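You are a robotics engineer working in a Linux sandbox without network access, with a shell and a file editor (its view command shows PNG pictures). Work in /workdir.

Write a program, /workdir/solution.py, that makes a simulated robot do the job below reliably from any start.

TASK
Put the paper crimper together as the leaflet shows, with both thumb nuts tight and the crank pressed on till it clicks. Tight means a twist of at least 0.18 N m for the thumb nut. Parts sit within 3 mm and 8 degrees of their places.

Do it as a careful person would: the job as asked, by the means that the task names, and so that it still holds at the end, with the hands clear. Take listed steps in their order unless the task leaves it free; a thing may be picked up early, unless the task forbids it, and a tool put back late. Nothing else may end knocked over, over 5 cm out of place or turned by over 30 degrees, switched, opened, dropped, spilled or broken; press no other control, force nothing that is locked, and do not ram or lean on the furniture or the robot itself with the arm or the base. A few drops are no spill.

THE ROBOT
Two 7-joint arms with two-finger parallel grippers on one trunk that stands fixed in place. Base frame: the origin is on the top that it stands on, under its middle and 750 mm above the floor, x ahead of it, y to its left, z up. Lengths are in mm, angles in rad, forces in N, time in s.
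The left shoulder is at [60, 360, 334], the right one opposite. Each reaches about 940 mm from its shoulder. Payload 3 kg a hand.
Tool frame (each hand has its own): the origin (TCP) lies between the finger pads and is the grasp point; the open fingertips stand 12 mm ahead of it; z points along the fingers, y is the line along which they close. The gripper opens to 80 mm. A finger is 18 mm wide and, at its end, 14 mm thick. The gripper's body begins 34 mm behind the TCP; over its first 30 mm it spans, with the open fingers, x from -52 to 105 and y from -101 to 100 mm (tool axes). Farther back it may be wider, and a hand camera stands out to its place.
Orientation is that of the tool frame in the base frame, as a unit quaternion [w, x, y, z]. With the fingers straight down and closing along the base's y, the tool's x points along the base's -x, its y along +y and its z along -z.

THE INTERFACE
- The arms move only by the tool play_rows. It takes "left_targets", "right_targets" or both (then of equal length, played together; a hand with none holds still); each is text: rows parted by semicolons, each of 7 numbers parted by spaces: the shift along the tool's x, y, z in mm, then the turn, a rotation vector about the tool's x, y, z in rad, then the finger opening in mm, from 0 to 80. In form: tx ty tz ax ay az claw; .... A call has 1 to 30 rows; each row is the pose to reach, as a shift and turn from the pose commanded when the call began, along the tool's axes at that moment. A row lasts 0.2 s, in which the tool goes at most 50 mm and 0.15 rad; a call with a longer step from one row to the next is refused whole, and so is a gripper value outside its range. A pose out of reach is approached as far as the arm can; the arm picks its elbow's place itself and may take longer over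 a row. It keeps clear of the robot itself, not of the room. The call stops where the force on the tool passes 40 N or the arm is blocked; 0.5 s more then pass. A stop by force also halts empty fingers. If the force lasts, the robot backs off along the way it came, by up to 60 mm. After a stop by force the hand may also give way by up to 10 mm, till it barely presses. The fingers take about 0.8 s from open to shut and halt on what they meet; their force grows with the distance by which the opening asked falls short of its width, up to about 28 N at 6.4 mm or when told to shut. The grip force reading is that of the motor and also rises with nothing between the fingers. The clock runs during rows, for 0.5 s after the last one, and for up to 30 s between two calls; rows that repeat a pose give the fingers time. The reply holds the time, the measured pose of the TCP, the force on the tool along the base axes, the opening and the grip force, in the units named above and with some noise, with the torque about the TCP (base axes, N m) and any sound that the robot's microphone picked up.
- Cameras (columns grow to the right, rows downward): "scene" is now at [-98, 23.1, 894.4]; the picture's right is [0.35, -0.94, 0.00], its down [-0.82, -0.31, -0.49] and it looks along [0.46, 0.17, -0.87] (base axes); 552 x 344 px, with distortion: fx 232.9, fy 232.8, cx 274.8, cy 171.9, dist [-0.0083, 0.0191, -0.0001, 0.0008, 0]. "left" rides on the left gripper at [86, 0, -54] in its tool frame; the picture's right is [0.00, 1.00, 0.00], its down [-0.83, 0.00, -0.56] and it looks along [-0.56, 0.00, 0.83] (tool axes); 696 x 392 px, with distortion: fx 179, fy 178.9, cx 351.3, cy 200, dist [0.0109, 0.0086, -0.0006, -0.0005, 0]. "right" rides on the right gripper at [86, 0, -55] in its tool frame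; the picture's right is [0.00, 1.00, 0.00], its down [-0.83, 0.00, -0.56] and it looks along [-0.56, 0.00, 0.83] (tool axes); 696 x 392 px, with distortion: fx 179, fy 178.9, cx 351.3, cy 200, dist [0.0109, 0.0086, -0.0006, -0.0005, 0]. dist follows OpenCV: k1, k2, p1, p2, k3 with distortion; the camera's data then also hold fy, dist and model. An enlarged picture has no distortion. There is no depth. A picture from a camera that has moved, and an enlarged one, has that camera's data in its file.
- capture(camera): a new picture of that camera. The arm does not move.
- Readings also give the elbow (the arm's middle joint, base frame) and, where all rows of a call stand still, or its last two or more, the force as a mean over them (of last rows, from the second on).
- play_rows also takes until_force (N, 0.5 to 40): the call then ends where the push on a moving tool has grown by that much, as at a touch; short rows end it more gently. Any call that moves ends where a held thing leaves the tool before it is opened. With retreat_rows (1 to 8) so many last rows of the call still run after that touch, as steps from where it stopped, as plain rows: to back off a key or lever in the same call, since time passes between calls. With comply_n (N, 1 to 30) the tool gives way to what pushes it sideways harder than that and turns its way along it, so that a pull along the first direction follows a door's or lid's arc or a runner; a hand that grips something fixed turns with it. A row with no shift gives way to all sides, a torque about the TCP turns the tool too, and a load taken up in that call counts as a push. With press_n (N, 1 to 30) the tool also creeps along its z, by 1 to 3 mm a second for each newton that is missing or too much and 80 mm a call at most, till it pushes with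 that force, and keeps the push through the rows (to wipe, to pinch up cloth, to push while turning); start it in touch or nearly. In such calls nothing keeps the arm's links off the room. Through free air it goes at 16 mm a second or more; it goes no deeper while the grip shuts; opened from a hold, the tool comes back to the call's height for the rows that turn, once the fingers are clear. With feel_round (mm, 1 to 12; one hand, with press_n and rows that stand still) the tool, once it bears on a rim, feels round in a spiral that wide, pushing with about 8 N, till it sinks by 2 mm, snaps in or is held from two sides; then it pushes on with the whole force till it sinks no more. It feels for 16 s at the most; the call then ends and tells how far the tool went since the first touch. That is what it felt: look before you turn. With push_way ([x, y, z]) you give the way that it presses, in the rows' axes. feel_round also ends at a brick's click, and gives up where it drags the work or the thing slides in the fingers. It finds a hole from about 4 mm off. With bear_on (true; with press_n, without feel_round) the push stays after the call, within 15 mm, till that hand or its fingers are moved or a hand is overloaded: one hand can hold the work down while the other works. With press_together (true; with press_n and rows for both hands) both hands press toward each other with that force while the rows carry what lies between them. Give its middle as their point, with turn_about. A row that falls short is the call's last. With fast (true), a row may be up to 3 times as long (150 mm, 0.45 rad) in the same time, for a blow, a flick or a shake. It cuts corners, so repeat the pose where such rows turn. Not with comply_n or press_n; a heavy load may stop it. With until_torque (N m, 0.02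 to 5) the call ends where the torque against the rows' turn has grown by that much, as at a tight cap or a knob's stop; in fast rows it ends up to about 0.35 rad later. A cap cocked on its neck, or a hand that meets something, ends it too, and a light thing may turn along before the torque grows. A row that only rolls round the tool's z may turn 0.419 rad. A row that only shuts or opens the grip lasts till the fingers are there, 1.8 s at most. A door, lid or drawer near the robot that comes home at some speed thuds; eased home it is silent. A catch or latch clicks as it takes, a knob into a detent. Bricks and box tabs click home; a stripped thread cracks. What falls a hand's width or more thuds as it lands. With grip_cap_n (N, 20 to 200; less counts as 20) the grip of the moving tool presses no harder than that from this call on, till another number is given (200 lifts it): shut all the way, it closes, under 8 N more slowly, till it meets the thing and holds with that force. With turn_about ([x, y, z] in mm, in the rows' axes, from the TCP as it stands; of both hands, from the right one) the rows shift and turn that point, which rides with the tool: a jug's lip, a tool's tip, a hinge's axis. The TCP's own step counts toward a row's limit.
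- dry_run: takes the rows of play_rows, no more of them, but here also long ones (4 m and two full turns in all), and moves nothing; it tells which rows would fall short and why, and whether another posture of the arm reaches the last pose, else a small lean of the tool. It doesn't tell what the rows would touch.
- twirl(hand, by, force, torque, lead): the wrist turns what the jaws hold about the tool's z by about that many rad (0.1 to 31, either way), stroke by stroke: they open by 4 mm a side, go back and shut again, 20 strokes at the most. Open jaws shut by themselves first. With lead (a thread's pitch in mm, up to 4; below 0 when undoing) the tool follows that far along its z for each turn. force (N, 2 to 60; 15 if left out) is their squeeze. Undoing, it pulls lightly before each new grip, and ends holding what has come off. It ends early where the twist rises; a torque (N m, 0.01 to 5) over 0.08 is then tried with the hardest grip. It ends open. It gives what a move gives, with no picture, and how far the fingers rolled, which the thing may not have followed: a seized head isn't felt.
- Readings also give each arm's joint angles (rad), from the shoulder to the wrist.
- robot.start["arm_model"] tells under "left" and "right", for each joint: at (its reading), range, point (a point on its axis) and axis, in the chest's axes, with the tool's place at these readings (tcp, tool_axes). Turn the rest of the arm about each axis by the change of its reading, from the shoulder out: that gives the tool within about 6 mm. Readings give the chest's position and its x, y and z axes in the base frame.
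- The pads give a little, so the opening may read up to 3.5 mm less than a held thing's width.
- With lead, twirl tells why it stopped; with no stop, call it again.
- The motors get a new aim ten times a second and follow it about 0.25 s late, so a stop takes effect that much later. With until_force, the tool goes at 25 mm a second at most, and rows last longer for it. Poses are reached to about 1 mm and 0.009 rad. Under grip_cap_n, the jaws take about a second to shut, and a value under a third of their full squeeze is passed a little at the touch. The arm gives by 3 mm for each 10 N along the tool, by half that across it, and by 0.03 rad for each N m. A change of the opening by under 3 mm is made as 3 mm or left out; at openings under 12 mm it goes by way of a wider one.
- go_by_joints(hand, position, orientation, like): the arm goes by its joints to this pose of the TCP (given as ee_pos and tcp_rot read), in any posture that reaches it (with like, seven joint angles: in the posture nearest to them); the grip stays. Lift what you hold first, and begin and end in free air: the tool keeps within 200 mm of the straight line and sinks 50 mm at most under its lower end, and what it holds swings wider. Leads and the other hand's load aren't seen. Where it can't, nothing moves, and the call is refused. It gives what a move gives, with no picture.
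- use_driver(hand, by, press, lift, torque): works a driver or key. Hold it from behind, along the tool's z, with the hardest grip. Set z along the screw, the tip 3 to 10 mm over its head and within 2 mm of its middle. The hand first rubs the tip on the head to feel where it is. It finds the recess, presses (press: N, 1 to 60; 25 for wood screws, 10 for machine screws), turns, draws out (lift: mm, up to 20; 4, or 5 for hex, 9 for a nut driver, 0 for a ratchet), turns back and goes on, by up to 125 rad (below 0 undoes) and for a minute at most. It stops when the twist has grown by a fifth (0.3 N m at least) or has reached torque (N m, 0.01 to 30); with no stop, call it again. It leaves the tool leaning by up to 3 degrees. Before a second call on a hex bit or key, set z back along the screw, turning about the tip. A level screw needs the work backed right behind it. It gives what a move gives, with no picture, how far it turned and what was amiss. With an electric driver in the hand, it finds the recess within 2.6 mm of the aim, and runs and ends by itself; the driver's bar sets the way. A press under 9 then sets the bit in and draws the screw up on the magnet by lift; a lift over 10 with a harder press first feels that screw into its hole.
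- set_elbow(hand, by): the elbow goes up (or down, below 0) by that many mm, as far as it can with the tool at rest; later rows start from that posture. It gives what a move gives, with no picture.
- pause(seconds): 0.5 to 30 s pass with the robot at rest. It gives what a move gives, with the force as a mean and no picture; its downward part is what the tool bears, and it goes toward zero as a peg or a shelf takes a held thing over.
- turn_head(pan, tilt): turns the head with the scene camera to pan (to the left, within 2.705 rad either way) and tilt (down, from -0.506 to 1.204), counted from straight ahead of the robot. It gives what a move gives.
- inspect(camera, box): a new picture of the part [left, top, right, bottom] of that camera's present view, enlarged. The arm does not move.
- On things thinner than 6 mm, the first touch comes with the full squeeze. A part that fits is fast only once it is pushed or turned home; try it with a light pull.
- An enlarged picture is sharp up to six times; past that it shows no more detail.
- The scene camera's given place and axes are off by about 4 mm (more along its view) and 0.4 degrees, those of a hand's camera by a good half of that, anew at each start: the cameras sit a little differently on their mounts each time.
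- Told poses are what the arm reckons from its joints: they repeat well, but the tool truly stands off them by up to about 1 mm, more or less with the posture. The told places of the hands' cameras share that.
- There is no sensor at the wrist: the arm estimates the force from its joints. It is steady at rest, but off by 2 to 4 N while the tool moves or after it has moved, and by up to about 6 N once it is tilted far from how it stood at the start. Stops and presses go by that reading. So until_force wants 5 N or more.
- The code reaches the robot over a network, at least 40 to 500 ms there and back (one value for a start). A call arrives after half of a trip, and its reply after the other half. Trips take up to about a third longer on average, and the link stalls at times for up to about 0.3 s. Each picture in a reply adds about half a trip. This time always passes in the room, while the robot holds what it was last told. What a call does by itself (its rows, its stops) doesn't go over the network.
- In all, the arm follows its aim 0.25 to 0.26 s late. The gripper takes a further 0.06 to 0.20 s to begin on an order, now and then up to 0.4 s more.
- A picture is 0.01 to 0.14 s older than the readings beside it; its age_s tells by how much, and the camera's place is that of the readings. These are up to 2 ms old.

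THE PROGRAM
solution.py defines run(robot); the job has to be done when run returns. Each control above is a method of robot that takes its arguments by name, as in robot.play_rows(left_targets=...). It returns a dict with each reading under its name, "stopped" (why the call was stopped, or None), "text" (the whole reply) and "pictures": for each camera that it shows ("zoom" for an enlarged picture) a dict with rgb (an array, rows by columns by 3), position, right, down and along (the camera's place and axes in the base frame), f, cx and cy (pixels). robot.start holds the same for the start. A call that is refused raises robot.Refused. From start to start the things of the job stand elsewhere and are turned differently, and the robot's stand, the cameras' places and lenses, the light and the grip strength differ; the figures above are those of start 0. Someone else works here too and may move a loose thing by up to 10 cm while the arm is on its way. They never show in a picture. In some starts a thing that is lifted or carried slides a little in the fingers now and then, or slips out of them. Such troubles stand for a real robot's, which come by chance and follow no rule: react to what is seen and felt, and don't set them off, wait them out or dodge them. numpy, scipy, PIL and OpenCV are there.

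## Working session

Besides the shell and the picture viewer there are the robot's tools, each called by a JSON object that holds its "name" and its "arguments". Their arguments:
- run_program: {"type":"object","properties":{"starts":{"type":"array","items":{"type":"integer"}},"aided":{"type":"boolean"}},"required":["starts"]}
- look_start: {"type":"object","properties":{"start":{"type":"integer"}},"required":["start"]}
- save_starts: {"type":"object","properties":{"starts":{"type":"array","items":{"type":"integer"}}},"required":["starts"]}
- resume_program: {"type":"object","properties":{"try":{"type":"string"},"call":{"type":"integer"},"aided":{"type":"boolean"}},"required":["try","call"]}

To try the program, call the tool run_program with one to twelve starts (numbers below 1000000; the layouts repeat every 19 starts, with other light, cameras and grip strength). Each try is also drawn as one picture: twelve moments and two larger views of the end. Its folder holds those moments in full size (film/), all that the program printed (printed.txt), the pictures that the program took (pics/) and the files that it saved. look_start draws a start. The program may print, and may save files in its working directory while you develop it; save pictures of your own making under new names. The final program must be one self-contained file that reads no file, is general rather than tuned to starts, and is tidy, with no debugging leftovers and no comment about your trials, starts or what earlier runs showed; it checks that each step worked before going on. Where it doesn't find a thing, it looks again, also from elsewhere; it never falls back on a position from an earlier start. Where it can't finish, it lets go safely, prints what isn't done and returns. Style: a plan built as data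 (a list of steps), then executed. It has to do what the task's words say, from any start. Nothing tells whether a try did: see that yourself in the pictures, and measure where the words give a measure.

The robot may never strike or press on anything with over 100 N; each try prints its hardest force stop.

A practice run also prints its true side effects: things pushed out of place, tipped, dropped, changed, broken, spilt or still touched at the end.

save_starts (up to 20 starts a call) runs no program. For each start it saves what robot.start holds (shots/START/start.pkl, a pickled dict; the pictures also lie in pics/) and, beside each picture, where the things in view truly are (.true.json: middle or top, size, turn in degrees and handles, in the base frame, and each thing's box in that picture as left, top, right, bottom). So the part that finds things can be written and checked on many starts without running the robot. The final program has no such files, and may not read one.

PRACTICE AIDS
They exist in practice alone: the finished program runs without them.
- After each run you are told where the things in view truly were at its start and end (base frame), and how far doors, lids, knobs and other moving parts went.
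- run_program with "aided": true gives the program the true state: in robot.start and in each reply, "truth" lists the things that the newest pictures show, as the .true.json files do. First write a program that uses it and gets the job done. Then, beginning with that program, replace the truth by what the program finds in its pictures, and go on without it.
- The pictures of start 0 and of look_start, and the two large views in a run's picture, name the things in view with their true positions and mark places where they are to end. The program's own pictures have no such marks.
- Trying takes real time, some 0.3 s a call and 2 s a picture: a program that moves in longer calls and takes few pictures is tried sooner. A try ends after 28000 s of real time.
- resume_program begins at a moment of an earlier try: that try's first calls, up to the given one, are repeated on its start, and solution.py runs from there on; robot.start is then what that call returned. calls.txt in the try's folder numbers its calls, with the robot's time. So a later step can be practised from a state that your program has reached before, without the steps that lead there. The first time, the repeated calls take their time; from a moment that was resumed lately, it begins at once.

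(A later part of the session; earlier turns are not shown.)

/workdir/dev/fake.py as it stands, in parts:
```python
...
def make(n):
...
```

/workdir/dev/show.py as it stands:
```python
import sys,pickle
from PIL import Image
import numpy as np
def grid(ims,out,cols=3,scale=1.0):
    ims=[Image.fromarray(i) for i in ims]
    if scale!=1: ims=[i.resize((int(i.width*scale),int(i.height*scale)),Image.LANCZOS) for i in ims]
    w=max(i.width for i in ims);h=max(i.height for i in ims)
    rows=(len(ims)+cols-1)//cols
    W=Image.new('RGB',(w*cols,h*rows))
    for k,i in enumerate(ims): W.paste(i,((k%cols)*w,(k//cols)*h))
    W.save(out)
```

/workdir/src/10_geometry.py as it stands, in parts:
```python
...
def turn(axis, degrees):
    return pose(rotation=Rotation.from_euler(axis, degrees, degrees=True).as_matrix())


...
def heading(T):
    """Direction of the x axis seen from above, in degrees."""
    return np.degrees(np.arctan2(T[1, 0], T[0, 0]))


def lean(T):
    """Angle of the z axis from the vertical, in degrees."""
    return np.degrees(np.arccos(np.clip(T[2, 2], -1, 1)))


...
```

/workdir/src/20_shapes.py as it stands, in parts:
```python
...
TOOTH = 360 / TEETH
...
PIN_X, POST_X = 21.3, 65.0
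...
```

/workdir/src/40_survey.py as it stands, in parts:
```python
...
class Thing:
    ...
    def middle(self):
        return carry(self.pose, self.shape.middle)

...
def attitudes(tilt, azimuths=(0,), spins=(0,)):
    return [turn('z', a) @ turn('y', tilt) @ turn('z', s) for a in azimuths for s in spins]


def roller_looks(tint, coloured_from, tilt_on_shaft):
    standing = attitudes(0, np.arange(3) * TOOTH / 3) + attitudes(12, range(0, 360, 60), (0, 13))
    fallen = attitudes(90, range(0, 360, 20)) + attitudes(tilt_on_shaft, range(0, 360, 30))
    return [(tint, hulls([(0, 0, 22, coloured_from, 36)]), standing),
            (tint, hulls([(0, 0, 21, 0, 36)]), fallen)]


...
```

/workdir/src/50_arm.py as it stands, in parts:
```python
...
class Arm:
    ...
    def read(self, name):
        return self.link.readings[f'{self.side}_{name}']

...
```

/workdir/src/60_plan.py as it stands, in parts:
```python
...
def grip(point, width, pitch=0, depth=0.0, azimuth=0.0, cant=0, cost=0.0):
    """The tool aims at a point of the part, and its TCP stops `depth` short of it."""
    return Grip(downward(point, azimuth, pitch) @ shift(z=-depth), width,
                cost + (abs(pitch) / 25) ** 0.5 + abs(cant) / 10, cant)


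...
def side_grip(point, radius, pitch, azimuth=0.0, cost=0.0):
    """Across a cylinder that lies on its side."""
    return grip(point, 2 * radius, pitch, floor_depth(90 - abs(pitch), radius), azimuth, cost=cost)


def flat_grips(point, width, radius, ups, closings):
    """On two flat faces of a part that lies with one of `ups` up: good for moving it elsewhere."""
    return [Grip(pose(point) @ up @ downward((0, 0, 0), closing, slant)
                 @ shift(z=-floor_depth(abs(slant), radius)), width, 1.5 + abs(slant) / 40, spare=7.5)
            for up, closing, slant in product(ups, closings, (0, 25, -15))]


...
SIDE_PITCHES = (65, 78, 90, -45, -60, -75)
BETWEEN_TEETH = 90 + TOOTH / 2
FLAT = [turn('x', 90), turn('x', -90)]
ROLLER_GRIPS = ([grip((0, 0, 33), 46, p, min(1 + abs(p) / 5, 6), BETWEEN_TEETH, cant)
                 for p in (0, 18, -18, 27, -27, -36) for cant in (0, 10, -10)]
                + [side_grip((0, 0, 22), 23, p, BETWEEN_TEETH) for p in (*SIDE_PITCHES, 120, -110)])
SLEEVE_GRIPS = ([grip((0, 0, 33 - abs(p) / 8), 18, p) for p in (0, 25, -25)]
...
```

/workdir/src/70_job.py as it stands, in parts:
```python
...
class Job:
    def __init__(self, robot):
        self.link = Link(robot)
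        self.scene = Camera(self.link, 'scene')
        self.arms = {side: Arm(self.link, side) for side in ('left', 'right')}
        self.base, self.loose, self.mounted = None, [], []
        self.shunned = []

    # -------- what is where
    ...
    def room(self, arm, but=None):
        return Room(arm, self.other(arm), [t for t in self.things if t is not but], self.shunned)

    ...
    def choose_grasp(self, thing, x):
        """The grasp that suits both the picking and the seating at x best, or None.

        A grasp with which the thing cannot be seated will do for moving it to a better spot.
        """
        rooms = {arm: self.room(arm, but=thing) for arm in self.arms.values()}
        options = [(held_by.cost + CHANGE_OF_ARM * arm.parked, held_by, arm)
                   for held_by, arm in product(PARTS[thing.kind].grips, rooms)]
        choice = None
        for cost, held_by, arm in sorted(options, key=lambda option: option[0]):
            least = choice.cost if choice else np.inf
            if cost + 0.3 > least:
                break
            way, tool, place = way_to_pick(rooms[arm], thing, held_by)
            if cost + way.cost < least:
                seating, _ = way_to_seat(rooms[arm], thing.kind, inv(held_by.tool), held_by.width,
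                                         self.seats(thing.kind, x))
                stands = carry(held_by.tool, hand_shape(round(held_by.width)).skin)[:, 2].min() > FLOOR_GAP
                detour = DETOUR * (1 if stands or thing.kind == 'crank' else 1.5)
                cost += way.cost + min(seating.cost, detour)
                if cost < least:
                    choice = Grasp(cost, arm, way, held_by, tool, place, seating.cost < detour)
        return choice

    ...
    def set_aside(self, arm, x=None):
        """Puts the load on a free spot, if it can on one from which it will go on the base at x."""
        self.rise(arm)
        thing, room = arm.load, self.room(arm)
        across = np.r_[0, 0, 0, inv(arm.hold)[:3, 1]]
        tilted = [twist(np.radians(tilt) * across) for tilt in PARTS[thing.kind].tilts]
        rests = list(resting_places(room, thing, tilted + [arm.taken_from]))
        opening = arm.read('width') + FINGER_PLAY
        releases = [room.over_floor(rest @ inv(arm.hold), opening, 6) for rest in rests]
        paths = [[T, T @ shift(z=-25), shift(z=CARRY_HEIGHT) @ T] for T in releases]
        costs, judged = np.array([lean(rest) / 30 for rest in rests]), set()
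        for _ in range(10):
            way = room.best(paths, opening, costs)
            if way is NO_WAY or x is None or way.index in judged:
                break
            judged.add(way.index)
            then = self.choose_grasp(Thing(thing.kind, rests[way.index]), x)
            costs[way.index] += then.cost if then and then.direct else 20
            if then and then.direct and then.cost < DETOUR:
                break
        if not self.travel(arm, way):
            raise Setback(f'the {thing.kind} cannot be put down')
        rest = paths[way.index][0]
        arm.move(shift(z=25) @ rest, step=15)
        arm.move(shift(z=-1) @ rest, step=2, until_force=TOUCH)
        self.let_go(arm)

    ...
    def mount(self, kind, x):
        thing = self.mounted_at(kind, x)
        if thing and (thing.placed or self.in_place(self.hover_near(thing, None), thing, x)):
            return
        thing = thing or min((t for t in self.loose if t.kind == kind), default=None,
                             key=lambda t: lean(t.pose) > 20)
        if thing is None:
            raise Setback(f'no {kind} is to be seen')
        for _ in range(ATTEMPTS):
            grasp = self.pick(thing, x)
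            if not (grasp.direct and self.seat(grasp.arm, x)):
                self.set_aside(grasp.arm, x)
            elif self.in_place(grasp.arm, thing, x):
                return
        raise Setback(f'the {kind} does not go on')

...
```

```bash
cd /workdir && cat src/50_arm.py dev/trace.py dev/build.sh dev/t18.py dev/fake.py dev/env.py
```

```text
# ---------------------------------------------------------------- the robot

class Setback(Exception):
    """Something went wrong that a new look and a new attempt may mend."""


class Link:
    """The robot's controls and its newest readings."""

    def __init__(self, robot):
        self.robot, self.readings, self.sounds = robot, robot.start, []

    def call(self, control, **arguments):
        try:
            reply = getattr(self.robot, control)(**arguments)
        except self.robot.Refused as refusal:
            raise Setback(f'{control} was refused: {refusal}') from None
        if 'left_ee_pos' in reply:
            self.readings = reply
        self.sounds += [text for text in reply['text'].splitlines() if text.startswith('heard')]
        return reply


class Camera:
    def __init__(self, link, name):
        picture = link.readings['pictures'][name]
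        self.link, self.name = link, name
        self.f, self.centre = picture['f'], np.array([picture['cx'], picture['cy']])
        self.size = np.array(picture['rgb'].shape[1::-1])
        self.offset, self.mount_error = np.zeros(3), np.eye(4)

    def enlarge(self, place, points, margin):
        """A view that frames the points, with the camera at that place."""
        local = carry(inv(place), points)
        depth = np.maximum(local[:, 2:], 10)
        pixels = self.f * local[:, :2] / depth + self.centre
        spare = margin * self.f / depth.mean()
        low, high = pixels.min(0) - spare, pixels.max(0) + spare
        half = self.size / 2 * np.clip(((high - low) / self.size).max(), 1 / 6, 1)
        middle = np.clip((low + high) / 2, half, self.size - half)
        box = [int(round(edge)) for edge in (*(middle - half), *(middle + half))]
        reply = self.link.call('inspect', camera=self.name, box=box)
        return View(reply['pictures']['zoom'], self.offset, self.mount_error)


JOINT_MARGINS = np.array([0.5, 0.4, 0.5, 0.25, 0.5, 0.4, 0.6])


class Chain:
    """Kinematics of one arm, for many postures at once."""

    def __init__(self, start, side):
        model = start['arm_model'][side]
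        chest = pose(start['chest position'], np.array(start['chest axes']).T)
        self.at = np.array(model['at'])
        self.low, self.high = np.array(model['range']).T
        self.points = carry(chest, model['point'])
        axes = np.array(model['axis']) @ chest[:3, :3].T
        self.axes = axes / norm(axes, axis=1)[:, None]
        self.skews = np.array([np.cross(np.eye(3), axis) for axis in self.axes])
        tool = Rotation.from_matrix(np.array(model['tool_axes']).T).as_matrix()
        self.tool = chest @ pose(model['tcp'], tool)

    def forward(self, q):
        """Tool poses, and a point on each joint's axis and that axis."""
        T = np.tile(np.eye(4), (len(q), 1, 1))
        points, axes = np.empty((2, len(q), 7, 3))
        for i, skew in enumerate(self.skews):
            R = T[:, :3, :3]
            points[:, i], axes[:, i] = R @ self.points[i] + T[:, :3, 3], R @ self.axes[i]
            angle = (q[:, i] - self.at[i])[:, None, None]
            R = R @ (np.eye(3) + np.sin(angle) * skew + (1 - np.cos(angle)) * (skew @ skew))
            T[:, :3, :3], T[:, :3, 3] = R, points[:, i] - R @ self.points[i]
        return T @ self.tool, points, axes

    def solve(self, goals, q, rounds=45):
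        """Postures near q that reach the goals, and what share of the margins they keep (or -1)."""
        middle, half = (self.low + self.high) / 2, (self.high - self.low) / 2
        for left in range(rounds, 0, -1):
            T, points, axes = self.forward(q)
            turns = Rotation.from_matrix(goals[:, :3, :3] @ T[:, :3, :3].transpose(0, 2, 1))
            error = np.c_[(goals - T)[:, :3, 3] / 300, turns.as_rotvec()]
            Jt = np.concatenate([np.cross(axes, T[:, None, :3, 3] - points) / 300, axes], 2)
            J = Jt.transpose(0, 2, 1)
            u = (q - middle) / half
            ease = -0.25 * (left > 6) * (u ** 5 + u * [0, 0, 0.5, 0, 0, 0, 0])
            rest = error[..., None] - J @ ease[..., None]
            step = ease + (Jt @ np.linalg.solve(J @ Jt + 1e-3 * np.eye(6), rest))[..., 0]
            step *= 0.4 / np.maximum(np.abs(step).max(1, keepdims=True), 0.4)
            q = np.clip(q + step, self.low, self.high)
        room = (np.minimum(q - self.low, self.high - q) / JOINT_MARGINS).min(1)
        return q, np.where(np.abs(error).max(1) < 0.004, room, -1.0)


def rows_text(rows):
    return ';'.join(' '.join(f'{value:.4f}' for value in row) for row in rows)


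class Arm:
    """One arm, its hand's camera, and the thing that it holds (`load`, at `hold` in the tool frame).

    Rows count from the pose last commanded, so that pose is kept in `aim`.
    """

    def __init__(self, link, side):
        self.link, self.side = link, side
        self.chain, self.camera = Chain(link.readings, side), Camera(link, side)
        self.mount = inv(self.tool) @ camera_pose(link.readings['pictures'][side])
        self.aim, self.opening = self.tool, 80
        self.load = self.hold = self.taken_from = None

    def read(self, name):
        return self.link.readings[f'{self.side}_{name}']

    @property
    def tool(self):
        w, *xyz = self.read('tcp_rot')
        return pose(self.read('ee_pos') + self.camera.offset,
                    Rotation.from_quat([*xyz, w]).as_matrix())

    @property
    def posture(self):
        return np.array(self.read('joint angles'))

    @property
    def twist_felt(self):
        """The torque against a roll about the tool's z."""
        return -np.dot(self.read('torque'), self.tool[:3, 2])

    @property
    def parked(self):
        return np.abs(self.posture - PARKED).max() < 0.35

    def settle(self, reply, aim):
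        """Takes in a move's reply; tells whether the move ran to its end."""
        complete = not reply['stopped'] and 'out of reach' not in reply['text']
        lag = untwist(inv(self.tool) @ aim)
        most = np.repeat([0.7, 0.006], 3) * (1 if norm(self.read('ft_force')) < 6 else 10)
        self.aim = self.tool @ twist(np.clip(lag, -most, most) * complete)
        if self.load:
            self.load.pose = self.tool @ self.hold
            if self.read('width') < 4:
                lost, self.load = self.load, None
                raise Setback(f'the {lost.kind} is no longer in the hand')
        return complete

    def play(self, rows, **options):
        reply = self.link.call('play_rows', **{f'{self.side}_targets': rows_text(rows)}, **options)
        self.opening = rows[-1][6]
        complete = self.settle(reply, self.aim @ twist(np.array(rows[-1][:6])))
        if 'press_n' in options:
            self.aim = self.tool
        return complete

    def move(self, goal, step=45, **options):
        """Goes straight to the goal, by so many mm a row; tells whether it got there."""
        while True:
            way = untwist(inv(self.aim) @ goal)
            if abs(way[5]) > 0.3 and norm(way[:3]) < 1 and norm(way[3:5]) < 0.01:
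                return self.roll(way[5], **options)
            count = max(1, int(np.ceil(max(norm(way[:3]) / step, norm(way[3:]) / 0.14))))
            rows = [[*way * k / count, self.opening] for k in range(1, min(count, 30) + 1)]
            if not self.play(rows, **options):
                return False
            if count <= 30:
                return True

    def can_move(self, goal):
        rows = rows_text([[*untwist(inv(self.aim) @ goal), self.opening]])
        reply = self.link.call('dry_run', **{f'{self.side}_targets': rows})
        return 'would fall short' not in reply['text']

    def roll(self, angle, advance=0.0, **options):
        """Turns about the tool's z and advances along it."""
        count = int(np.ceil(abs(angle) / 0.41))
        return self.play([[0, 0, advance * k / count, 0, 0, angle * k / count, self.opening]
                          for k in range(1, count + 1)], **options)

    def set_fingers(self, opening):
        self.play([[0, 0, 0, 0, 0, 0, opening]] * 2)
        return self.read('width')

    def go(self, posture, goal=None):
        """Goes by the joints to a posture, and tells whether it got there.

        The goal, if given, is the tool's exact pose in that posture.
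        """
        goal = self.chain.forward(np.array([posture]))[0][0] if goal is None else goal
        *xyz, w = Rotation.from_matrix(goal[:3, :3]).as_quat().tolist()
        try:
            reply = self.link.call('go_by_joints', hand=self.side, like=list(map(float, posture)),
                                   position=(goal[:3, 3] - self.camera.offset).tolist(),
                                   orientation=[w, *xyz])
        except Setback:
            return self.glide(posture) and self.move(goal)
        if not self.settle(reply, goal):
            raise Setback(f'the {self.side} arm was stopped on its way')
        return True

    def glide(self, posture):
        """Takes the tool along the same way in rows, which may pass nearer to the other arm."""
        count = int(np.abs(posture - self.posture).sum() / 0.01) + 2
        poses = self.chain.forward(np.linspace(self.posture, posture, count))[0]
        poses = shift(*self.camera.offset) @ poses
        steps = np.array([untwist(inv(a) @ b) for a, b in zip(poses, poses[1:])])
        rows_on = np.maximum(norm(steps[:, :3], axis=1) / 32, norm(steps[:, 3:], axis=1) / 0.11).cumsum()
        marks = poses[1:][np.diff(rows_on.astype(int), append=-1) != 0]
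        for leg in np.array_split(marks, len(marks) // 16 + 1):
            if not self.play([[*untwist(inv(self.aim) @ T), self.opening] for T in leg]):
                return False
        return True

    def look(self, points, margin):
        view = self.camera.enlarge(self.tool @ self.mount, points, margin)
        view.screens = [(finger_shape(round(self.read('width'), 1)), self.tool)]
        view.screens += [tuple(self.load)] if self.load else []
        return view


def folded(swing, roll=0.0):
    """A posture with the hand high up and near the shoulder."""
    return np.array([swing, -0.6, 0, 2.42, 0, 1.32, roll])


PARKED = np.array([-2.55, -0.2, 0, 2.15, 0, 1.6, 0])


# ======== development trace ========
import pickle, time, traceback
np.set_printoptions(precision=2, suppress=True, linewidth=220)
RESUME = None
STOP_AFTER = None
_T = dict(n=0, pic=0, clock=0, truth=[], log=open('trace.txt', 'w'), views=[])
def _log(*a): print(*a, file=_T['log'], flush=True)
def _show(T): return '%s lean %.1f yaw %.1f' % (T[:3, 3], lean(T), heading(T))
_TN = {'base': 'crimper base', 'leaflet': 'crimper leaflet', 'bridge': 'bridge plate', 'sleeve': 'spacer sleeve'}
def _true(th):
    c = [t for t in _T['truth'] if t['name'] == _TN.get(th.kind, th.kind)]
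    if not c: return ''
    t = min(c, key=lambda t: norm(th.middle - t['centre']))
    return 'mid %s TRUE %s yaw %s tilt %s' % (th.middle.round(1), t['centre'], t.get('yaw'), t.get('tilt'))
_call = Link.call
def _traced(self, control, **kw):
    args = {k: (('%d rows ..' % (v.count(';') + 1)) + ' '.join('%g' % round(float(x), 2) for x in v.split(';')[-1].split()) if isinstance(v, str) and k.endswith('targets') else np.round(v, 2).tolist() if isinstance(v, list) else v) for k, v in kw.items() if k not in ('orientation', 'box')}
    try: r = _call(self, control, **kw)
    except Setback as e:
        _log('   refused' if control == 'go_by_joints' else '   REFUSED', control, args, str(e)[:200]); _T['n'] += 0; raise
    _T['n'] += 1
    if r.get('truth'): _T['truth'] = r['truth']
    if control == 'inspect': _T['last'] = r['pictures']['zoom']; return r
    side = kw.get('hand') or ('left' if 'left_targets' in kw else 'right' if 'right_targets' in kw else _T.get('side', 'left')); _T['side'] = side
    notes = [x[:260] for x in r['text'].split('\n') if not x.startswith(('left_', 'right_', 'chest', 'clock', 'head', 'left joints', 'right joints', 'stops so far'))]
    if 'left_ee_pos' in r:
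        _T['clock'] = r['clock']
        _log('   %d t%.0f %s' % (_T['n'], r['clock'], control[:4]), ' '.join('%s=%s' % (k[:7], v) for k, v in args.items() if k != 'hand'), '->', side[0], r[side + '_ee_pos'], 'F', r[side + '_ft_force'], 'Tz', r[side + '_torque'][2], 'w', r[side + '_width'], notes or '')
    else: _log('   %d %s' % (_T['n'], control), [n[:200] for n in notes] if control == 'dry_run' and 'short' in r['text'] else '')
    return r
Link.call = _traced
def _save(name, views, items, around=()):
    _T['pic'] += 1; ims = []
    for v in views:
        img = v.rgb.copy()
        for (shape, T), col in zip(items, [(0, 255, 0), (0, 255, 255), (255, 0, 255), (255, 255, 0)] * 9):
            for u in v.seen(shape, T, around)[1]: cv2.circle(img, tuple(int(round(x * 16)) for x in u), 12, col, -1, cv2.LINE_AA, 4)
        ims.append(cv2.resize(img, views[0].rgb.shape[1::-1]))
    img = np.hstack(ims) if len(ims) < 4 else np.vstack([np.hstack(ims[:3]), np.hstack(ims[3:6])])
    f = 'o%03d_%s' % (_T['pic'], name.replace(' ', '_')); cv2.imwrite(f + '.jpg', img[:, :, ::-1], [1, 85])
    return f
def _keep(f, views, **more):
    pickle.dump(dict(views=[dict(png=cv2.imencode('.jpg', v.rgb, [1, 97])[1], pose=v.pose, told=v.told, f=v.f, centre=v.centre, screens=[(next((k for k, s in SHAPES.items() if s is sh), None) or -2 * sh.boxes[1][3], T) for sh, T in v.screens]) for v in views], **more), open(f + '.pkl', 'wb'))
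_locate = locate
def locate(views, thing, things):
    if len(views) == 1 and thing.kind == 'base' and not _T['job'].mounted: return _locate(views, thing, things)
    before = thing.pose; rivals = thing.rivals; t0 = time.process_time(); ok = _locate(views, thing, things); around = thing.neighbours(things)
    f = _save(thing.kind, views, [tuple(thing)], around); _keep(f, views, kind=thing.kind, before=before, rivals=rivals, after=thing.pose, around=[(t.kind, t.pose) for t in around], mounted=[(t.kind, t.seat) for t in _T['job'].mounted])
    b = _T['job'].base
    _log(' LOCATE', f, ok, _show(thing.pose), 'moved', (thing.pose - before)[:3, 3], 'sup %.2f' % support(views, *thing, around), _true(thing), 'onbase %s' % _show(inv(b.pose) @ thing.pose) if b and thing.kind != 'base' and norm(thing.middle - b.middle) < 110 and thing.pose[2, 3] > 14 else '', '%.1fs' % (time.process_time() - t0))
    return ok
_hold = Job.measure_hold
def _mh(self, arm):
    H = arm.hold; look = arm.look; got = []
    arm.look = lambda *a: got.append(look(*a)) or got[-1]
    try: _hold(self, arm)
    finally:
        del arm.look
        if got:
            f = _save('held', got, [tuple(arm.load)]); _keep(f, got, kind=arm.load.kind, before=arm.tool @ H, after=arm.load.pose, tool=arm.tool)
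            m = arm.load.shape.middle
            _log(' HOLD', f, 'shift', carry(arm.hold, m) - carry(H, m), 'turn', np.degrees(untwist(arm.hold @ inv(H))[3:]), 'sup %.2f' % support(got, *arm.load), _show(arm.load.pose), _true(arm.load))
Job.measure_hold = _mh
_fm = fit_mount
def fit_mount(views, T, pad_view, pads):
    e, T = _fm(views, T, pad_view, pads)
    f = _save('mount', views, [(SHAPES['base'], T)]); _keep(f, views + [pad_view])
    _log(' MOUNT', f, untwist(e)[:3], np.degrees(untwist(e)[3:]), _show(T), 'sup %.2f pads %.2f' % (support(views, BASE_CIRCLES, T), support([pad_view], *pads)))
    return e, T
_tip = Job.tip_offset
def _to(self, views, x, top):
    o = _tip(self, views, x, top); _log(' TIP', o); return o
Job.tip_offset = _to
_stock = Job.take_stock
def _ts(self, views, former):
    _stock(self, views, former); f = _save('survey', views, [tuple(t) for t in self.things]); _keep(f, views)
    _log(' STOCK', f, 'missing', self.missing())
    for t in self.things: _log('     ', t.kind, _show(t.pose), _true(t))
Job.take_stock = _ts
_choose = Job.choose_grasp
def _cg(self, thing, x):
    t0 = time.process_time(); g = _choose(self, thing, x)
    _log(' GRASP', thing.kind, g and (g.arm.side, 'grip', [i for i, h in enumerate(PARTS[thing.kind].grips) if h is g.grip], 'w', g.grip.width, 'cant', g.grip.cant, 'cost %.1f' % g.cost, 'direct', bool(g.direct), str(g.tool[:3, 3]), str(g.tool[:3, 2])), '%.1fs' % (time.process_time() - t0))
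    return g
Job.choose_grasp = _cg
def _state(job):
    th = lambda t: (t.kind, t.pose, t.rivals, t.seat, t.placed)
    return dict(start=_T['start'], n=_T['n'], base=job.base and th(job.base), loose=[th(t) for t in job.loose], mounted=[th(t) for t in job.mounted], scene=job.scene.offset,
                arms={s: (a.camera.offset, a.camera.mount_error, a.aim, a.opening) for s, a in job.arms.items()})
class _Shell:
    def __init__(s, robot, start): s._r, s.start = robot, start
    def __getattr__(s, k): return getattr(s._r, k)
_persist = Job.persist
def _p(self, name, action, arguments):
    k = [p[0] for p in PLAN].index(name)
    if k < _T.get('first', 0): return True
    _log('STEP', k, name, 'call', _T['n'], 't', _T['clock']); pickle.dump(dict(_state(self), step=k), open('state_%02d.pkl' % k, 'wb'))
    ok = _persist(self, name, action, arguments)
    if STOP_AFTER == k: raise SystemExit
    return ok
Job.persist = _p
MAX_SURVEYS = 3
_sv = Job.survey
def _survey(self):
    _T['surveys'] = _T.get('surveys', 0) + 1
    if _T['surveys'] > MAX_SURVEYS: raise SystemExit
    _sv(self)
Job.survey = _survey
_sinit = Setback.__init__
def _si(self, *a):
    if 'go_by_joints was' not in a[0]: _log(' SETBACK', *a)
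    Exception.__init__(self, *a)
Setback.__init__ = _si
_init = Job.__init__
def _i(self, robot):
    _T['job'] = self
    if not RESUME: _T['start'] = robot.start; return _init(self, robot)
    st = pickle.load(open(RESUME, 'rb')); _T['start'] = st['start']; _init(self, _Shell(robot, st['start'])); self.link.readings = robot.start
    def th(d):
        t = Thing(d[0], d[1]); t.rivals, t.seat = d[2:4]; t.placed = d[4] if len(d) > 4 else t.seat is not None; return t
    self.base = st['base'] and th(st['base']); self.loose = [th(d) for d in st['loose']]; self.mounted = [th(d) for d in st['mounted']]; self.scene.offset = st['scene']
    for s, a in self.arms.items(): a.camera.offset, a.camera.mount_error, a.aim, a.opening = st['arms'][s]
    if 'left_ee_pos' not in robot.start: self.link.readings = robot.pause(seconds=0.5); st['n'] += 1
    _T['n'], _T['first'] = st['n'], st['step']
Job.__init__ = _i
_run = run
def run(robot):
    try: _run(robot)
    except SystemExit: pass
    except Exception: _log(traceback.format_exc()); print(traceback.format_exc()[-700:])
    _log('END', _T['n'], _T['clock']); print('end at', _T['clock'])
#!/bin/sh
# build.sh final | build.sh [resume-state] [stop-after-step]
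cd /workdir
cat src/*.py > solution.py
[ "$1" = final ] && exit 0
cat dev/trace.py >> solution.py
[ -n "$1" ] && [ "$1" != - ] && sed -i "s#^RESUME = None#RESUME = '/workdir/$1'#" solution.py
[ -n "$2" ] && sed -i "s#^STOP_AFTER = None#STOP_AFTER = $2#" solution.py
python3 -m py_compile solution.py && wc -l solution.py
exec(open('dev/fake.py').read())
# odd rests: plan the whole chain of regrasps
class Stop(Exception): pass
def desc(g,kind):
    return '%s g%d pitch %.0f k%.1f'%(g.arm.side[0],[i for i,h in enumerate(PARTS[kind].grips) if h is g.grip][0],np.degrees(np.arcsin(g.tool[2,0])),g.cost)
rng=np.random.default_rng(int(sys.argv[1]))
for rep in range(int(sys.argv[2])):
  for kind,tilt,x in (('thumb nut',180,POST_X),('thumb nut',90,POST_X),('idler roller',149,-PIN_X),('drive roller',127,PIN_X),('drive roller',90,PIN_X)):
    n=rng.integers(19); job=make(n); t0=time.time()
    th=next(t for t in job.loose if t.kind==kind); room=job.room(job.arms['left'],but=th)
    while True:
        R=turn('z',rng.uniform(0,360))@turn('y',tilt); c=np.r_[th.middle[:2]+rng.normal(0,40,2),0]; fl=floor_height(room.things,c,25)
        if fl!=floor_height(room.things,c,-25): continue
        T=pose(c-carry(R,th.shape.middle)*[1,1,0]+(fl-carry(R,th.shape.skin)[:,2].min())*UP)@R
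        if room.bulk_gap(th.shape,T)>1: break
    th.pose=T; out='%d %s %d at %s:'%(n,kind,tilt,th.middle.round())
    for r in range(4):
        g=job.choose_grasp(th,x)
        if g is None: out+=' NONE'; break
        arm=g.arm; setq(job,arm.side,g.way.posture); setq(job,job.other(arm).side,PARKED); out+=' '+desc(g,kind)
        if g.direct: out+=' direct'; break
        job.loose.remove(th); arm.load=th; arm.hold=inv(g.tool)@g.place; arm.taken_from=g.place; job.link.readings[arm.side+'_width']=g.grip.width
        job.rise=lambda a:None
        def tr(arm,way): raise Stop(way)
        job.travel=tr
        try: job.set_aside(arm,x)
        except Stop as e: w=e.args[0]
        arm.load=None; job.loose.append(th)
        if w is NO_WAY: out+=' NOREST'; break
        th.pose=shift(z=-CARRY_HEIGHT)@w.goal@arm.hold; out+=' ->%s lean %.0f;'%(th.middle.round(),lean(th.pose))
    print(out,'%.0fs'%(time.time()-t0),flush=True)
exec(open('dev/env.py').read())
FOUND=pickle.load(open('dev/found.pkl','rb')); D=pickle.load(open('dev/survey.pkl','rb'))
TN={'base':'crimper base','leaflet':'crimper leaflet','bridge':'bridge plate','sleeve':'spacer sleeve'}
class Fake:
    class Refused(Exception): pass
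    def __init__(s,n): s.start=pickle.load(open(f'shots/{n}/start.pkl','rb'))
def setq(job,side,q): job.link.readings[side+'_joint angles']=list(q)
def make(n):
    job=Job(Fake(n))
    for k,T,r in FOUND[n]:
        th=Thing(k,T)
        if k=='base': job.base=th; continue
        if k in PARTS:
            t=min([t for t in D[n]['truth'] if t['name']==TN.get(k,k)],key=lambda t:norm(th.middle[:2]-t['centre'][:2]))
            if t['tilt']<2 or k=='bridge':
                th.pose=pose([*t['centre'][:2],t['foot_top_z'][0]])@turn('z',heading(T))
            else:
                z=T[:3,2].copy(); az=np.degrees(np.arctan2(z[1],z[0])); R=turn('z',az)@turn('y',t['tilt'])
                if k not in('sleeve','thumb nut'): R=R@turn('z',heading(inv(R)@T))
                th.pose=pose(t['centre']-carry(R,th.shape.middle))@R
                p=th.skin; th.pose=shift(z=-(p[:,2]-floor_height([Thing(a,b) for a,b,_ in FOUND[n]],p)).min())@th.pose
        job.loose.append(th)
    setq(job,'left',PARKED); setq(job,'right',folded(-.6))
    return job
def fromstate(run,k):
    st=pickle.load(open('runs/%s/state_%02d.pkl'%(run,k),'rb'))
    F=Fake.__new__(Fake); F.start=st['start']; job=Job(F)
    def th(d):
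        t=Thing(d[0],d[1]); t.rivals,t.seat=d[2:4]; return t
    job.base=th(st['base']); job.loose=[th(d) for d in st['loose']]; job.mounted=[th(d) for d in st['mounted']]
    setq(job,'left',PARKED); setq(job,'right',folded(-.6))
    return job
import pickle,sys,glob,time
sys.path.insert(0,"/workdir/dev")
for f in sorted(glob.glob('/workdir/src/[1-7]*.py')): exec(open(f).read())
from show import grid
np.set_printoptions(precision=2,suppress=True,linewidth=200)
def show(T): return '%s lean %.2f yaw %.2f'%(T[:3,3],lean(T),heading(T))
def draw(view,items,around=()):
    img=view.rgb.copy()
    for (shape,T),col in zip(items,[(0,255,0),(0,255,255),(255,0,255),(255,255,0)]*9):
        for u in view.seen(shape,T,around)[1]: cv2.circle(img,tuple(int(round(v*16)) for v in u),14,col,-1,cv2.LINE_AA,4)
    return img
```

```bash
cd /workdir && python3 - <<'E'
import re
p='src/60_plan.py'; s=open(p).read()
s=s.replace("""                + [side_grip((0, 0, 22), 23, p, BETWEEN_TEETH) for p in (*SIDE_PITCHES, 120, -110)])""",
"""                + [grip((0, 0, 27), 48, p, 6, ON_TEETH, cost=0.3)
                   for p in (-33, -40, -60, -110, 60, 68, 90, 125, 150)])""")
s=s.replace("BETWEEN_TEETH = 90 + TOOTH / 2","ON_TEETH, BETWEEN_TEETH = 90, 90 + TOOTH / 2")
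open(p,'w').write(s)
p='src/40_survey.py'; s=open(p).read()
s=s.replace("""    fallen = attitudes(90, range(0, 360, 20)) + attitudes(tilt_on_shaft, range(0, 360, 30))""",
"""    fallen = (attitudes(90, range(0, 360, 20), [TOOTH / 2])
              + attitudes(tilt_on_shaft, range(0, 360, 30), [TOOTH / 2]))""")
open(p,'w').write(s)
p='dev/t18.py'; s=open(p).read()
s=s.replace("@turn('y',tilt); c=","@turn('y',tilt)@turn('z',TOOTH/2*('roller' in kind)); c=")
s=s.replace("('drive roller',90,PIN_X))","('drive roller',90,PIN_X),('idler roller',90,-PIN_X))")
open(p,'w').write(s)
E
(python3 dev/t18.py 1 3 > /tmp/a1.txt 2>&1 &  python3 dev/t18.py 2 3 > /tmp/a2.txt 2>&1; wait; cat /tmp/a1.txt /tmp/a2.txt | sort -k2,4 | cut -c1-260)
```

```text
11 drive roller 127 at [248. 240.  28.]: NONE 0s
14 drive roller 127 at [129.  96.  22.]: r g24 pitch -37 k10.5 ->[170.  97.  24.] lean 90; r g15 pitch 52 k1.5 direct 4s
17 drive roller 127 at [297. 284.  28.]: r g26 pitch 23 k8.9 ->[185.  52.  22.] lean 127; r g25 pitch -2 k8.6 ->[185.  52.  24.] lean 90; l g16 pitch 52 k2.9 direct 8s
5 drive roller 127 at [205. 176.  28.]: NONE 0s
5 drive roller 127 at [229. 202.  28.]: r g26 pitch 23 k8.9 ->[230. 186.  28.] lean 127; r g21 pitch 17 k8.5 ->[230. 186.  30.] lean 90; l g15 pitch 52 k2.4 direct 6s
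5 drive roller 127 at [236. 191.  28.]: r g26 pitch 23 k10.1 ->[170. -37.  22.] lean 127; l g25 pitch -2 k8.9 ->[170. -37.  22.] lean 127; l g21 pitch 17 k8.4 ->[170.  37.  22.] lean 127; r g21 pitch 17 k8.8 ->[230. 186.  30.] lean 90; 13s
0 drive roller 90 at [118. 162.  23.]: l g15 pitch 52 k3.1 direct 1s
13 drive roller 90 at [264. 132.  29.]: r g23 pitch -22 k9.8 ->[245. 201.  30.] lean 90; l g15 pitch 52 k3.2 direct 5s
16 drive roller 90 at [356. 442.  23.]: l g24 pitch -0 k10.7 ->[ 200. -260.   24.] lean 90; r g15 pitch 52 k3.5 direct 4s
5 drive roller 90 at [245. 182.  29.]: r g25 pitch 35 k10.5 ->[170. -37.  24.] lean 90; r g25 pitch 35 k9.7 ->[230. 186.  30.] lean 90; r g24 pitch -0 k8.6 ->[230. 186.  30.] lean 90; l g15 pitch 52 k2.4 direct 15s
6 drive roller 90 at [204. 346.  29.]: NONE 0s
8 drive roller 90 at [287. 189.  29.]: l g17 pitch 52 k4.4 direct 0s
14 idler roller 149 at [245. 360.  22.]: r g26 pitch 1 k9.0 ->[185.  -7.  24.] lean 90; l g15 pitch 52 k2.9 direct 2s
14 idler roller 149 at [269. 423.  22.]: r g21 pitch 40 k8.8 ->[170.  52.  24.] lean 90; l g18 pitch 57 k3.5 direct 5s
16 idler roller 149 at [194. 423.  22.]: NONE 0s
17 idler roller 149 at [184. 380.  22.]: NONE 0s
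18 idler roller 149 at [284. 247.  28.]: r g26 pitch -2 k8.8 ->[185. -37.  24.] lean 90; l g15 pitch 52 k2.9 direct 2s
8 idler roller 149 at [175. 285.  22.]: NONE 0s
10 idler roller 90 at [192. 320.  29.]: NONE 0s
13 idler roller 90 at [204. 210.  29.]: NONE 0s
13 idler roller 90 at [242. 253.  29.]: r g21 pitch -20 k10.3 ->[170. -82.  24.] lean 90; l g24 pitch 0 k8.7 ->[170. -82.  24.] lean 90; l g23 pitch -22 k8.2 ->[170. -82.  24.] lean 90; l g23 pitch -22 k10.0 ->[170. -82.  24.] lean 90; 19s
15 idler roller 90 at [194. 371.  23.]: NONE 0s
3 idler roller 90 at [309. 365.  23.]: r g24 pitch -0 k8.3 ->[200.  52.  24.] lean 90; r g18 pitch 57 k2.4 direct 3s
6 idler roller 90 at [194. 444.  23.]: NONE 0s
11 thumb nut 180 at [ 298. -177.   13.]: l g11 pitch -28 k10.2 ->[ 185. -230.   21.] lean 98; l g11 pitch 54 k10.5 ->[ 185. -230.   21.] lean 98; l g11 pitch 54 k10.4 ->[ 185. -230.   21.] lean 98; l g11 pitch 54 k10.4 ->[ 185. -230.   21.] lean 98; 3s
12 thumb nut 180 at [ 246. -156.   13.]: l g11 pitch -28 k9.5 ->[185.  37.  16.] lean 98; r g9 pitch 38 k3.8 direct 3s
15 thumb nut 180 at [ 396. -320.    7.]: r g11 pitch -28 k10.6 ->[185.  -7.  16.] lean 98; l g9 pitch 38 k2.9 direct 2s
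2 thumb nut 180 at [ 250. -137.   13.]: l g11 pitch -28 k11.0 ->[185.  22.  16.] lean 98; r g9 pitch 38 k3.2 direct 1s
6 thumb nut 180 at [ 320. -163.   13.]: r g11 pitch -28 k10.9 ->[ 335. -260.   21.] lean 98; r g8 pitch 53 k3.6 direct 2s
8 thumb nut 180 at [ 365. -144.   13.]: NONE 0s
17 thumb nut 90 at [ 410. -249.   14.]: r g4 pitch 55 k2.0 direct 0s
18 thumb nut 90 at [ 359. -242.   20.]: l g5 pitch -25 k2.3 direct 1s
4 thumb nut 90 at [ 292. -290.   14.]: l g6 pitch -12 k2.4 direct 1s
8 thumb nut 90 at [ 319. -150.   20.]: l g5 pitch -25 k2.7 direct 1s
9 thumb nut 90 at [ 328. -308.   14.]: r g7 pitch 0 k4.8 direct 1s
9 thumb nut 90 at [ 389. -293.   14.]: r g4 pitch 55 k1.5 direct 0s
```

```bash
cd /workdir && cat dev/t9.py; cat > dev/t19.py <<'E'
exec(open('dev/fake.py').read())
import matplotlib
n=int(sys.argv[1]); job=make(n)
for t in job.things: print(t.kind, t.middle.round(), round(heading(t.pose)), round(lean(t.pose)))
E
python3 -c "import matplotlib" ; sed -i '/matplotlib/d' dev/t19.py; python3 dev/t19.py 6; python3 dev/t19.py 13
```

```text
exec(open('dev/fake.py').read())
def why(n,kind,k=0):
    job=make(n); order=[a[0] for _,act,*a in PLAN if act is Job.mount]
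    for kk in order[:order.index(kind)]: job.loose.remove(next(t for t in job.loose if t.kind==kk))
    th=sorted([t for t in job.loose if t.kind==kind],key=lambda t:lean(t.pose)>20)[k]
    print('==',n,kind,th.middle,'x',th.pose[:3,0],'z',th.pose[:3,2],'base',job.base.pose[:2,3],'leaf',job.loose[0].pose[:2,3])
    arm=job.arms['right' if th.middle[1]>0 else 'left']
    room=job.room(arm,but=th)
    for i,g in enumerate(PARTS[kind].grips):
            op=g.width+FINGER_PLAY
            gs=[th.pose@T@g.tool for T in PARTS[kind].turns]; gs=[room.over_floor(T@turn('x',g.cant),op,g.spare) for T in gs if T[2,2]<-.5 and abs(T[2,1])<.3]
            if not gs: continue
            paths=np.array([[T, shift(z=35) @ T, shift(z=CARRY_HEIGHT) @ T, T @ shift(z=-35), T @ shift(z=-95)] for T in gs])
            gaps=np.array([[room.bulk_gap(hand_shape(op),T) for T in p] for p in paths])
            out = paths[0, 0, :3, 3] - arm.chain.points[0]; swing = np.arctan2(out[1], out[0]) * arm.chain.axes[0, 2]
            qs,rooms=room.postures(paths,[[swing, 0, 0, 2.2, t, 1, r] for t in (0, -1.5, 1.5) for r in (-2.6, -0.8, 1)])
            b=(gaps.min(1)-100*(rooms.max(1)<.1)).argmax()
            print(i,'c%d w%d'%(g.cant,g.width),gs[b][:3,2],'gap',gaps[b].round().astype(int),'floor %.1f room %.2f limb %.0f'%(room.floor_gap(carry(gs[b],hand_shape(op).skin)),rooms[b].max(),min(map(room.limb_gap,qs[b,rooms[b].argmax()]))))
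for a in sys.argv[1:]:
    n,kind,*k=a.split(','); why(int(n),kind,*map(int,k))
base [264.  91.  37.] -84 0
leaflet [461. 168. 133.] -89 63
fittings board [ 264. -112.   12.] -90 0
roller board [263. 293.  11.] -90 0
bridge [310. 295.  22.] 89 0
drive roller [239. 275.  38.] 4 0
idler roller [237. 371.  30.] 3 0
crank [ 259. -168.   16.] 42 90
thumb nut [ 329. -165.   13.] 177 0
sleeve [315. -32.  26.] 0 0
thumb nut [274. -81.  13.] 178 0
sleeve [255. -30.  26.] 0 0
base [265. -10.  37.] -90 0
leaflet [472. -16. 133.] -91 63
fittings board [ 264. -214.   12.] -90 0
roller board [265. 194.  11.] -90 0
bridge [310. 195.  22.] 89 0
drive roller [234. 117.  38.] 10 0
idler roller [197. 277.  30.] -107 0
crank [ 213. -314.   12.] 151 90
thumb nut [ 278. -299.   13.] 0 0
sleeve [ 355. -100.    9.] 92 90
thumb nut [ 290. -140.   13.] 0 0
sleeve [ 187. -136.   25.] 0 0Traceback (most recent call last):
  File "<string>", line 1, in <module>
    import matplotlib
ModuleNotFoundError: No module named 'matplotlib'
```

View /workdir/start0/pics/000_scene.png

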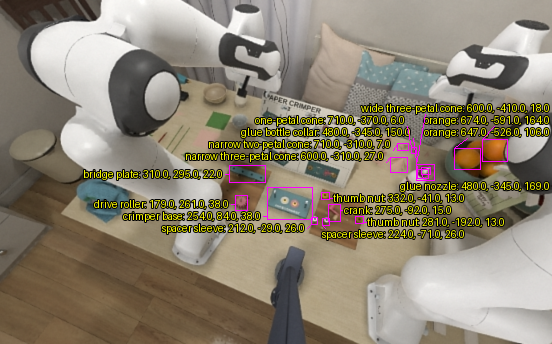

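```bash
cd /workdir && python3 - <<'E'
p='src/60_plan.py'; s=open(p).read()
s=s.replace("""                   for p in (-33, -40, -60, -110, 60, 68, 90, 125, 150)])""",
"""                   for p in (-33, -40, -60, -110, 60, 68, 90, 125, 150)]
                + flat_grips((0, 19, 18), 36, 24, FLAT[:1], (0,)))""")
open(p,'w').write(s)
p='src/70_job.py'; s=open(p).read()
s=s.replace("""        self.shunned = []
""","""        self.shunned, self.detours = [], []
""")
s=s.replace("""                cost += way.cost + min(seating.cost, detour)
""","""                cost += way.cost + min(seating.cost, detour) + sum(held_by is g for g in self.detours)
""")
s=s.replace("""                self.set_aside(grasp.arm, x)
""","""                self.detours.append(grasp.grip)
                self.set_aside(grasp.arm, x)
""")
s=s.replace("for _ in range(10):\n            way = room.best","for _ in range(25):\n            way = room.best")
open(p,'w').write(s)
p='dev/t18.py'; s=open(p).read()
s=s.replace("        job.loose.remove(th); arm.load=th;","        job.detours.append(g.grip); job.loose.remove(th); arm.load=th;")
open(p,'w').write(s)
E
cat > /tmp/c.py <<'E'
exec(open('dev/env.py').read())
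for g in ROLLER_GRIPS[-3:]: print(g.tool)
E
python3 /tmp/c.py
(python3 dev/t18.py 1 3 > /tmp/a1.txt 2>&1 &  python3 dev/t18.py 2 3 > /tmp/a2.txt 2>&1; wait; cat /tmp/a1.txt /tmp/a2.txt | sort -k2,4 | cut -c1-260)
```

```text
[[-1.  0.  0.  0.]
 [ 0.  0.  1. 19.]
 [-0.  1. -0. 18.]
 [ 0.  0.  0.  1.]]
[[-0.91  0.   -0.42  0.  ]
 [-0.42  0.    0.91 19.  ]
 [ 0.    1.   -0.   18.  ]
 [ 0.    0.    0.    1.  ]]
[[-0.97  0.    0.26  0.  ]
 [ 0.26  0.    0.97 19.  ]
 [-0.    1.   -0.   18.  ]
 [ 0.    0.    0.    1.  ]]
11 drive roller 127 at [248. 240.  28.]: NONE 0s
14 drive roller 127 at [129.  96.  22.]: r g24 pitch -37 k10.5 ->[170.  97.  24.] lean 90; r g15 pitch 52 k1.5 direct 4s
17 drive roller 127 at [297. 284.  28.]: r g26 pitch 23 k8.9 ->[ 230. -260.   24.] lean 90; l g29 pitch 36 k9.1 ->[170. 126.  24.] lean 90; r g15 pitch 52 k1.8 direct 9s
5 drive roller 127 at [205. 176.  28.]: NONE 0s
5 drive roller 127 at [229. 202.  28.]: r g26 pitch 23 k8.9 ->[170.  37.  22.] lean 127; r g25 pitch -2 k8.6 ->[170.  37.  24.] lean 90; r g15 pitch 52 k3.7 direct 15s
5 drive roller 127 at [236. 191.  28.]: r g26 pitch 23 k10.1 ->[170.  37.  22.] lean 127; r g25 pitch -2 k8.6 ->[170.  37.  24.] lean 90; r g15 pitch 52 k3.7 direct 16s
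0 drive roller 90 at [118. 162.  23.]: l g15 pitch 52 k3.1 direct 1s
13 drive roller 90 at [264. 132.  29.]: r g23 pitch -22 k9.8 ->[245. 201.  30.] lean 90; l g15 pitch 52 k3.2 direct 6s
16 drive roller 90 at [356. 442.  23.]: l g24 pitch -0 k10.7 ->[ 200. -260.   24.] lean 90; r g15 pitch 52 k3.5 direct 4s
5 drive roller 90 at [245. 182.  29.]: r g29 pitch 36 k9.7 ->[170. -37.  24.] lean 90; r g15 pitch 52 k3.3 direct 4s
6 drive roller 90 at [204. 346.  29.]: NONE 0s
8 drive roller 90 at [287. 189.  29.]: l g17 pitch 52 k4.4 direct 1s
14 idler roller 149 at [245. 360.  22.]: r g26 pitch 1 k9.0 ->[185.  -7.  24.] lean 90; l g15 pitch 52 k2.9 direct 2s
14 idler roller 149 at [269. 423.  22.]: r g21 pitch 40 k8.8 ->[170.  52.  24.] lean 90; l g18 pitch 57 k3.5 direct 6s
16 idler roller 149 at [194. 423.  22.]: NONE 0s
17 idler roller 149 at [184. 380.  22.]: NONE 0s
18 idler roller 149 at [284. 247.  28.]: r g26 pitch -2 k8.8 ->[185. -37.  24.] lean 90; l g15 pitch 52 k2.9 direct 2s
8 idler roller 149 at [175. 285.  22.]: NONE 0s
10 idler roller 90 at [192. 320.  29.]: NONE 0s
13 idler roller 90 at [204. 210.  29.]: NONE 0s
13 idler roller 90 at [242. 253.  29.]: r g29 pitch 36 k9.8 ->[170.  -7.  24.] lean 90; r g20 pitch 30 k8.5 ->[170.  -7.  24.] lean 90; l g15 pitch 52 k4.9 direct 12s
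15 idler roller 90 at [194. 371.  23.]: NONE 0s
3 idler roller 90 at [309. 365.  23.]: r g24 pitch -0 k8.3 ->[200.  52.  24.] lean 90; r g18 pitch 57 k2.4 direct 3s
6 idler roller 90 at [194. 444.  23.]: NONE 0s
11 thumb nut 180 at [ 298. -177.   13.]: l g11 pitch -28 k10.2 ->[ 185. -230.   21.] lean 98; l g11 pitch 54 k11.5 ->[ 185. -230.   21.] lean 98; l g11 pitch 54 k12.4 ->[ 185. -230.   21.] lean 98; l g11 pitch 54 k13.4 ->[ 185. -230.   21.] lean 98; 3s
12 thumb nut 180 at [ 246. -156.   13.]: l g11 pitch -28 k9.5 ->[185.  37.  16.] lean 98; r g9 pitch 38 k3.8 direct 4s
15 thumb nut 180 at [ 396. -320.    7.]: r g11 pitch -28 k10.6 ->[185.  -7.  16.] lean 98; l g9 pitch 38 k2.9 direct 2s
2 thumb nut 180 at [ 250. -137.   13.]: l g11 pitch -28 k11.0 ->[185.  22.  16.] lean 98; r g9 pitch 38 k3.2 direct 2s
6 thumb nut 180 at [ 320. -163.   13.]: r g11 pitch -28 k10.9 ->[ 335. -260.   21.] lean 98; r g8 pitch 53 k3.6 direct 2s
8 thumb nut 180 at [ 365. -144.   13.]: NONE 0s
17 thumb nut 90 at [ 410. -249.   14.]: r g4 pitch 55 k2.0 direct 0s
18 thumb nut 90 at [ 359. -242.   20.]: l g5 pitch -25 k2.3 direct 1s
4 thumb nut 90 at [ 292. -290.   14.]: l g6 pitch -12 k2.4 direct 1s
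8 thumb nut 90 at [ 319. -150.   20.]: l g5 pitch -25 k2.7 direct 1s
9 thumb nut 90 at [ 328. -308.   14.]: r g7 pitch 0 k4.8 direct 1s
9 thumb nut 90 at [ 389. -293.   14.]: r g4 pitch 55 k1.5 direct 0s
```

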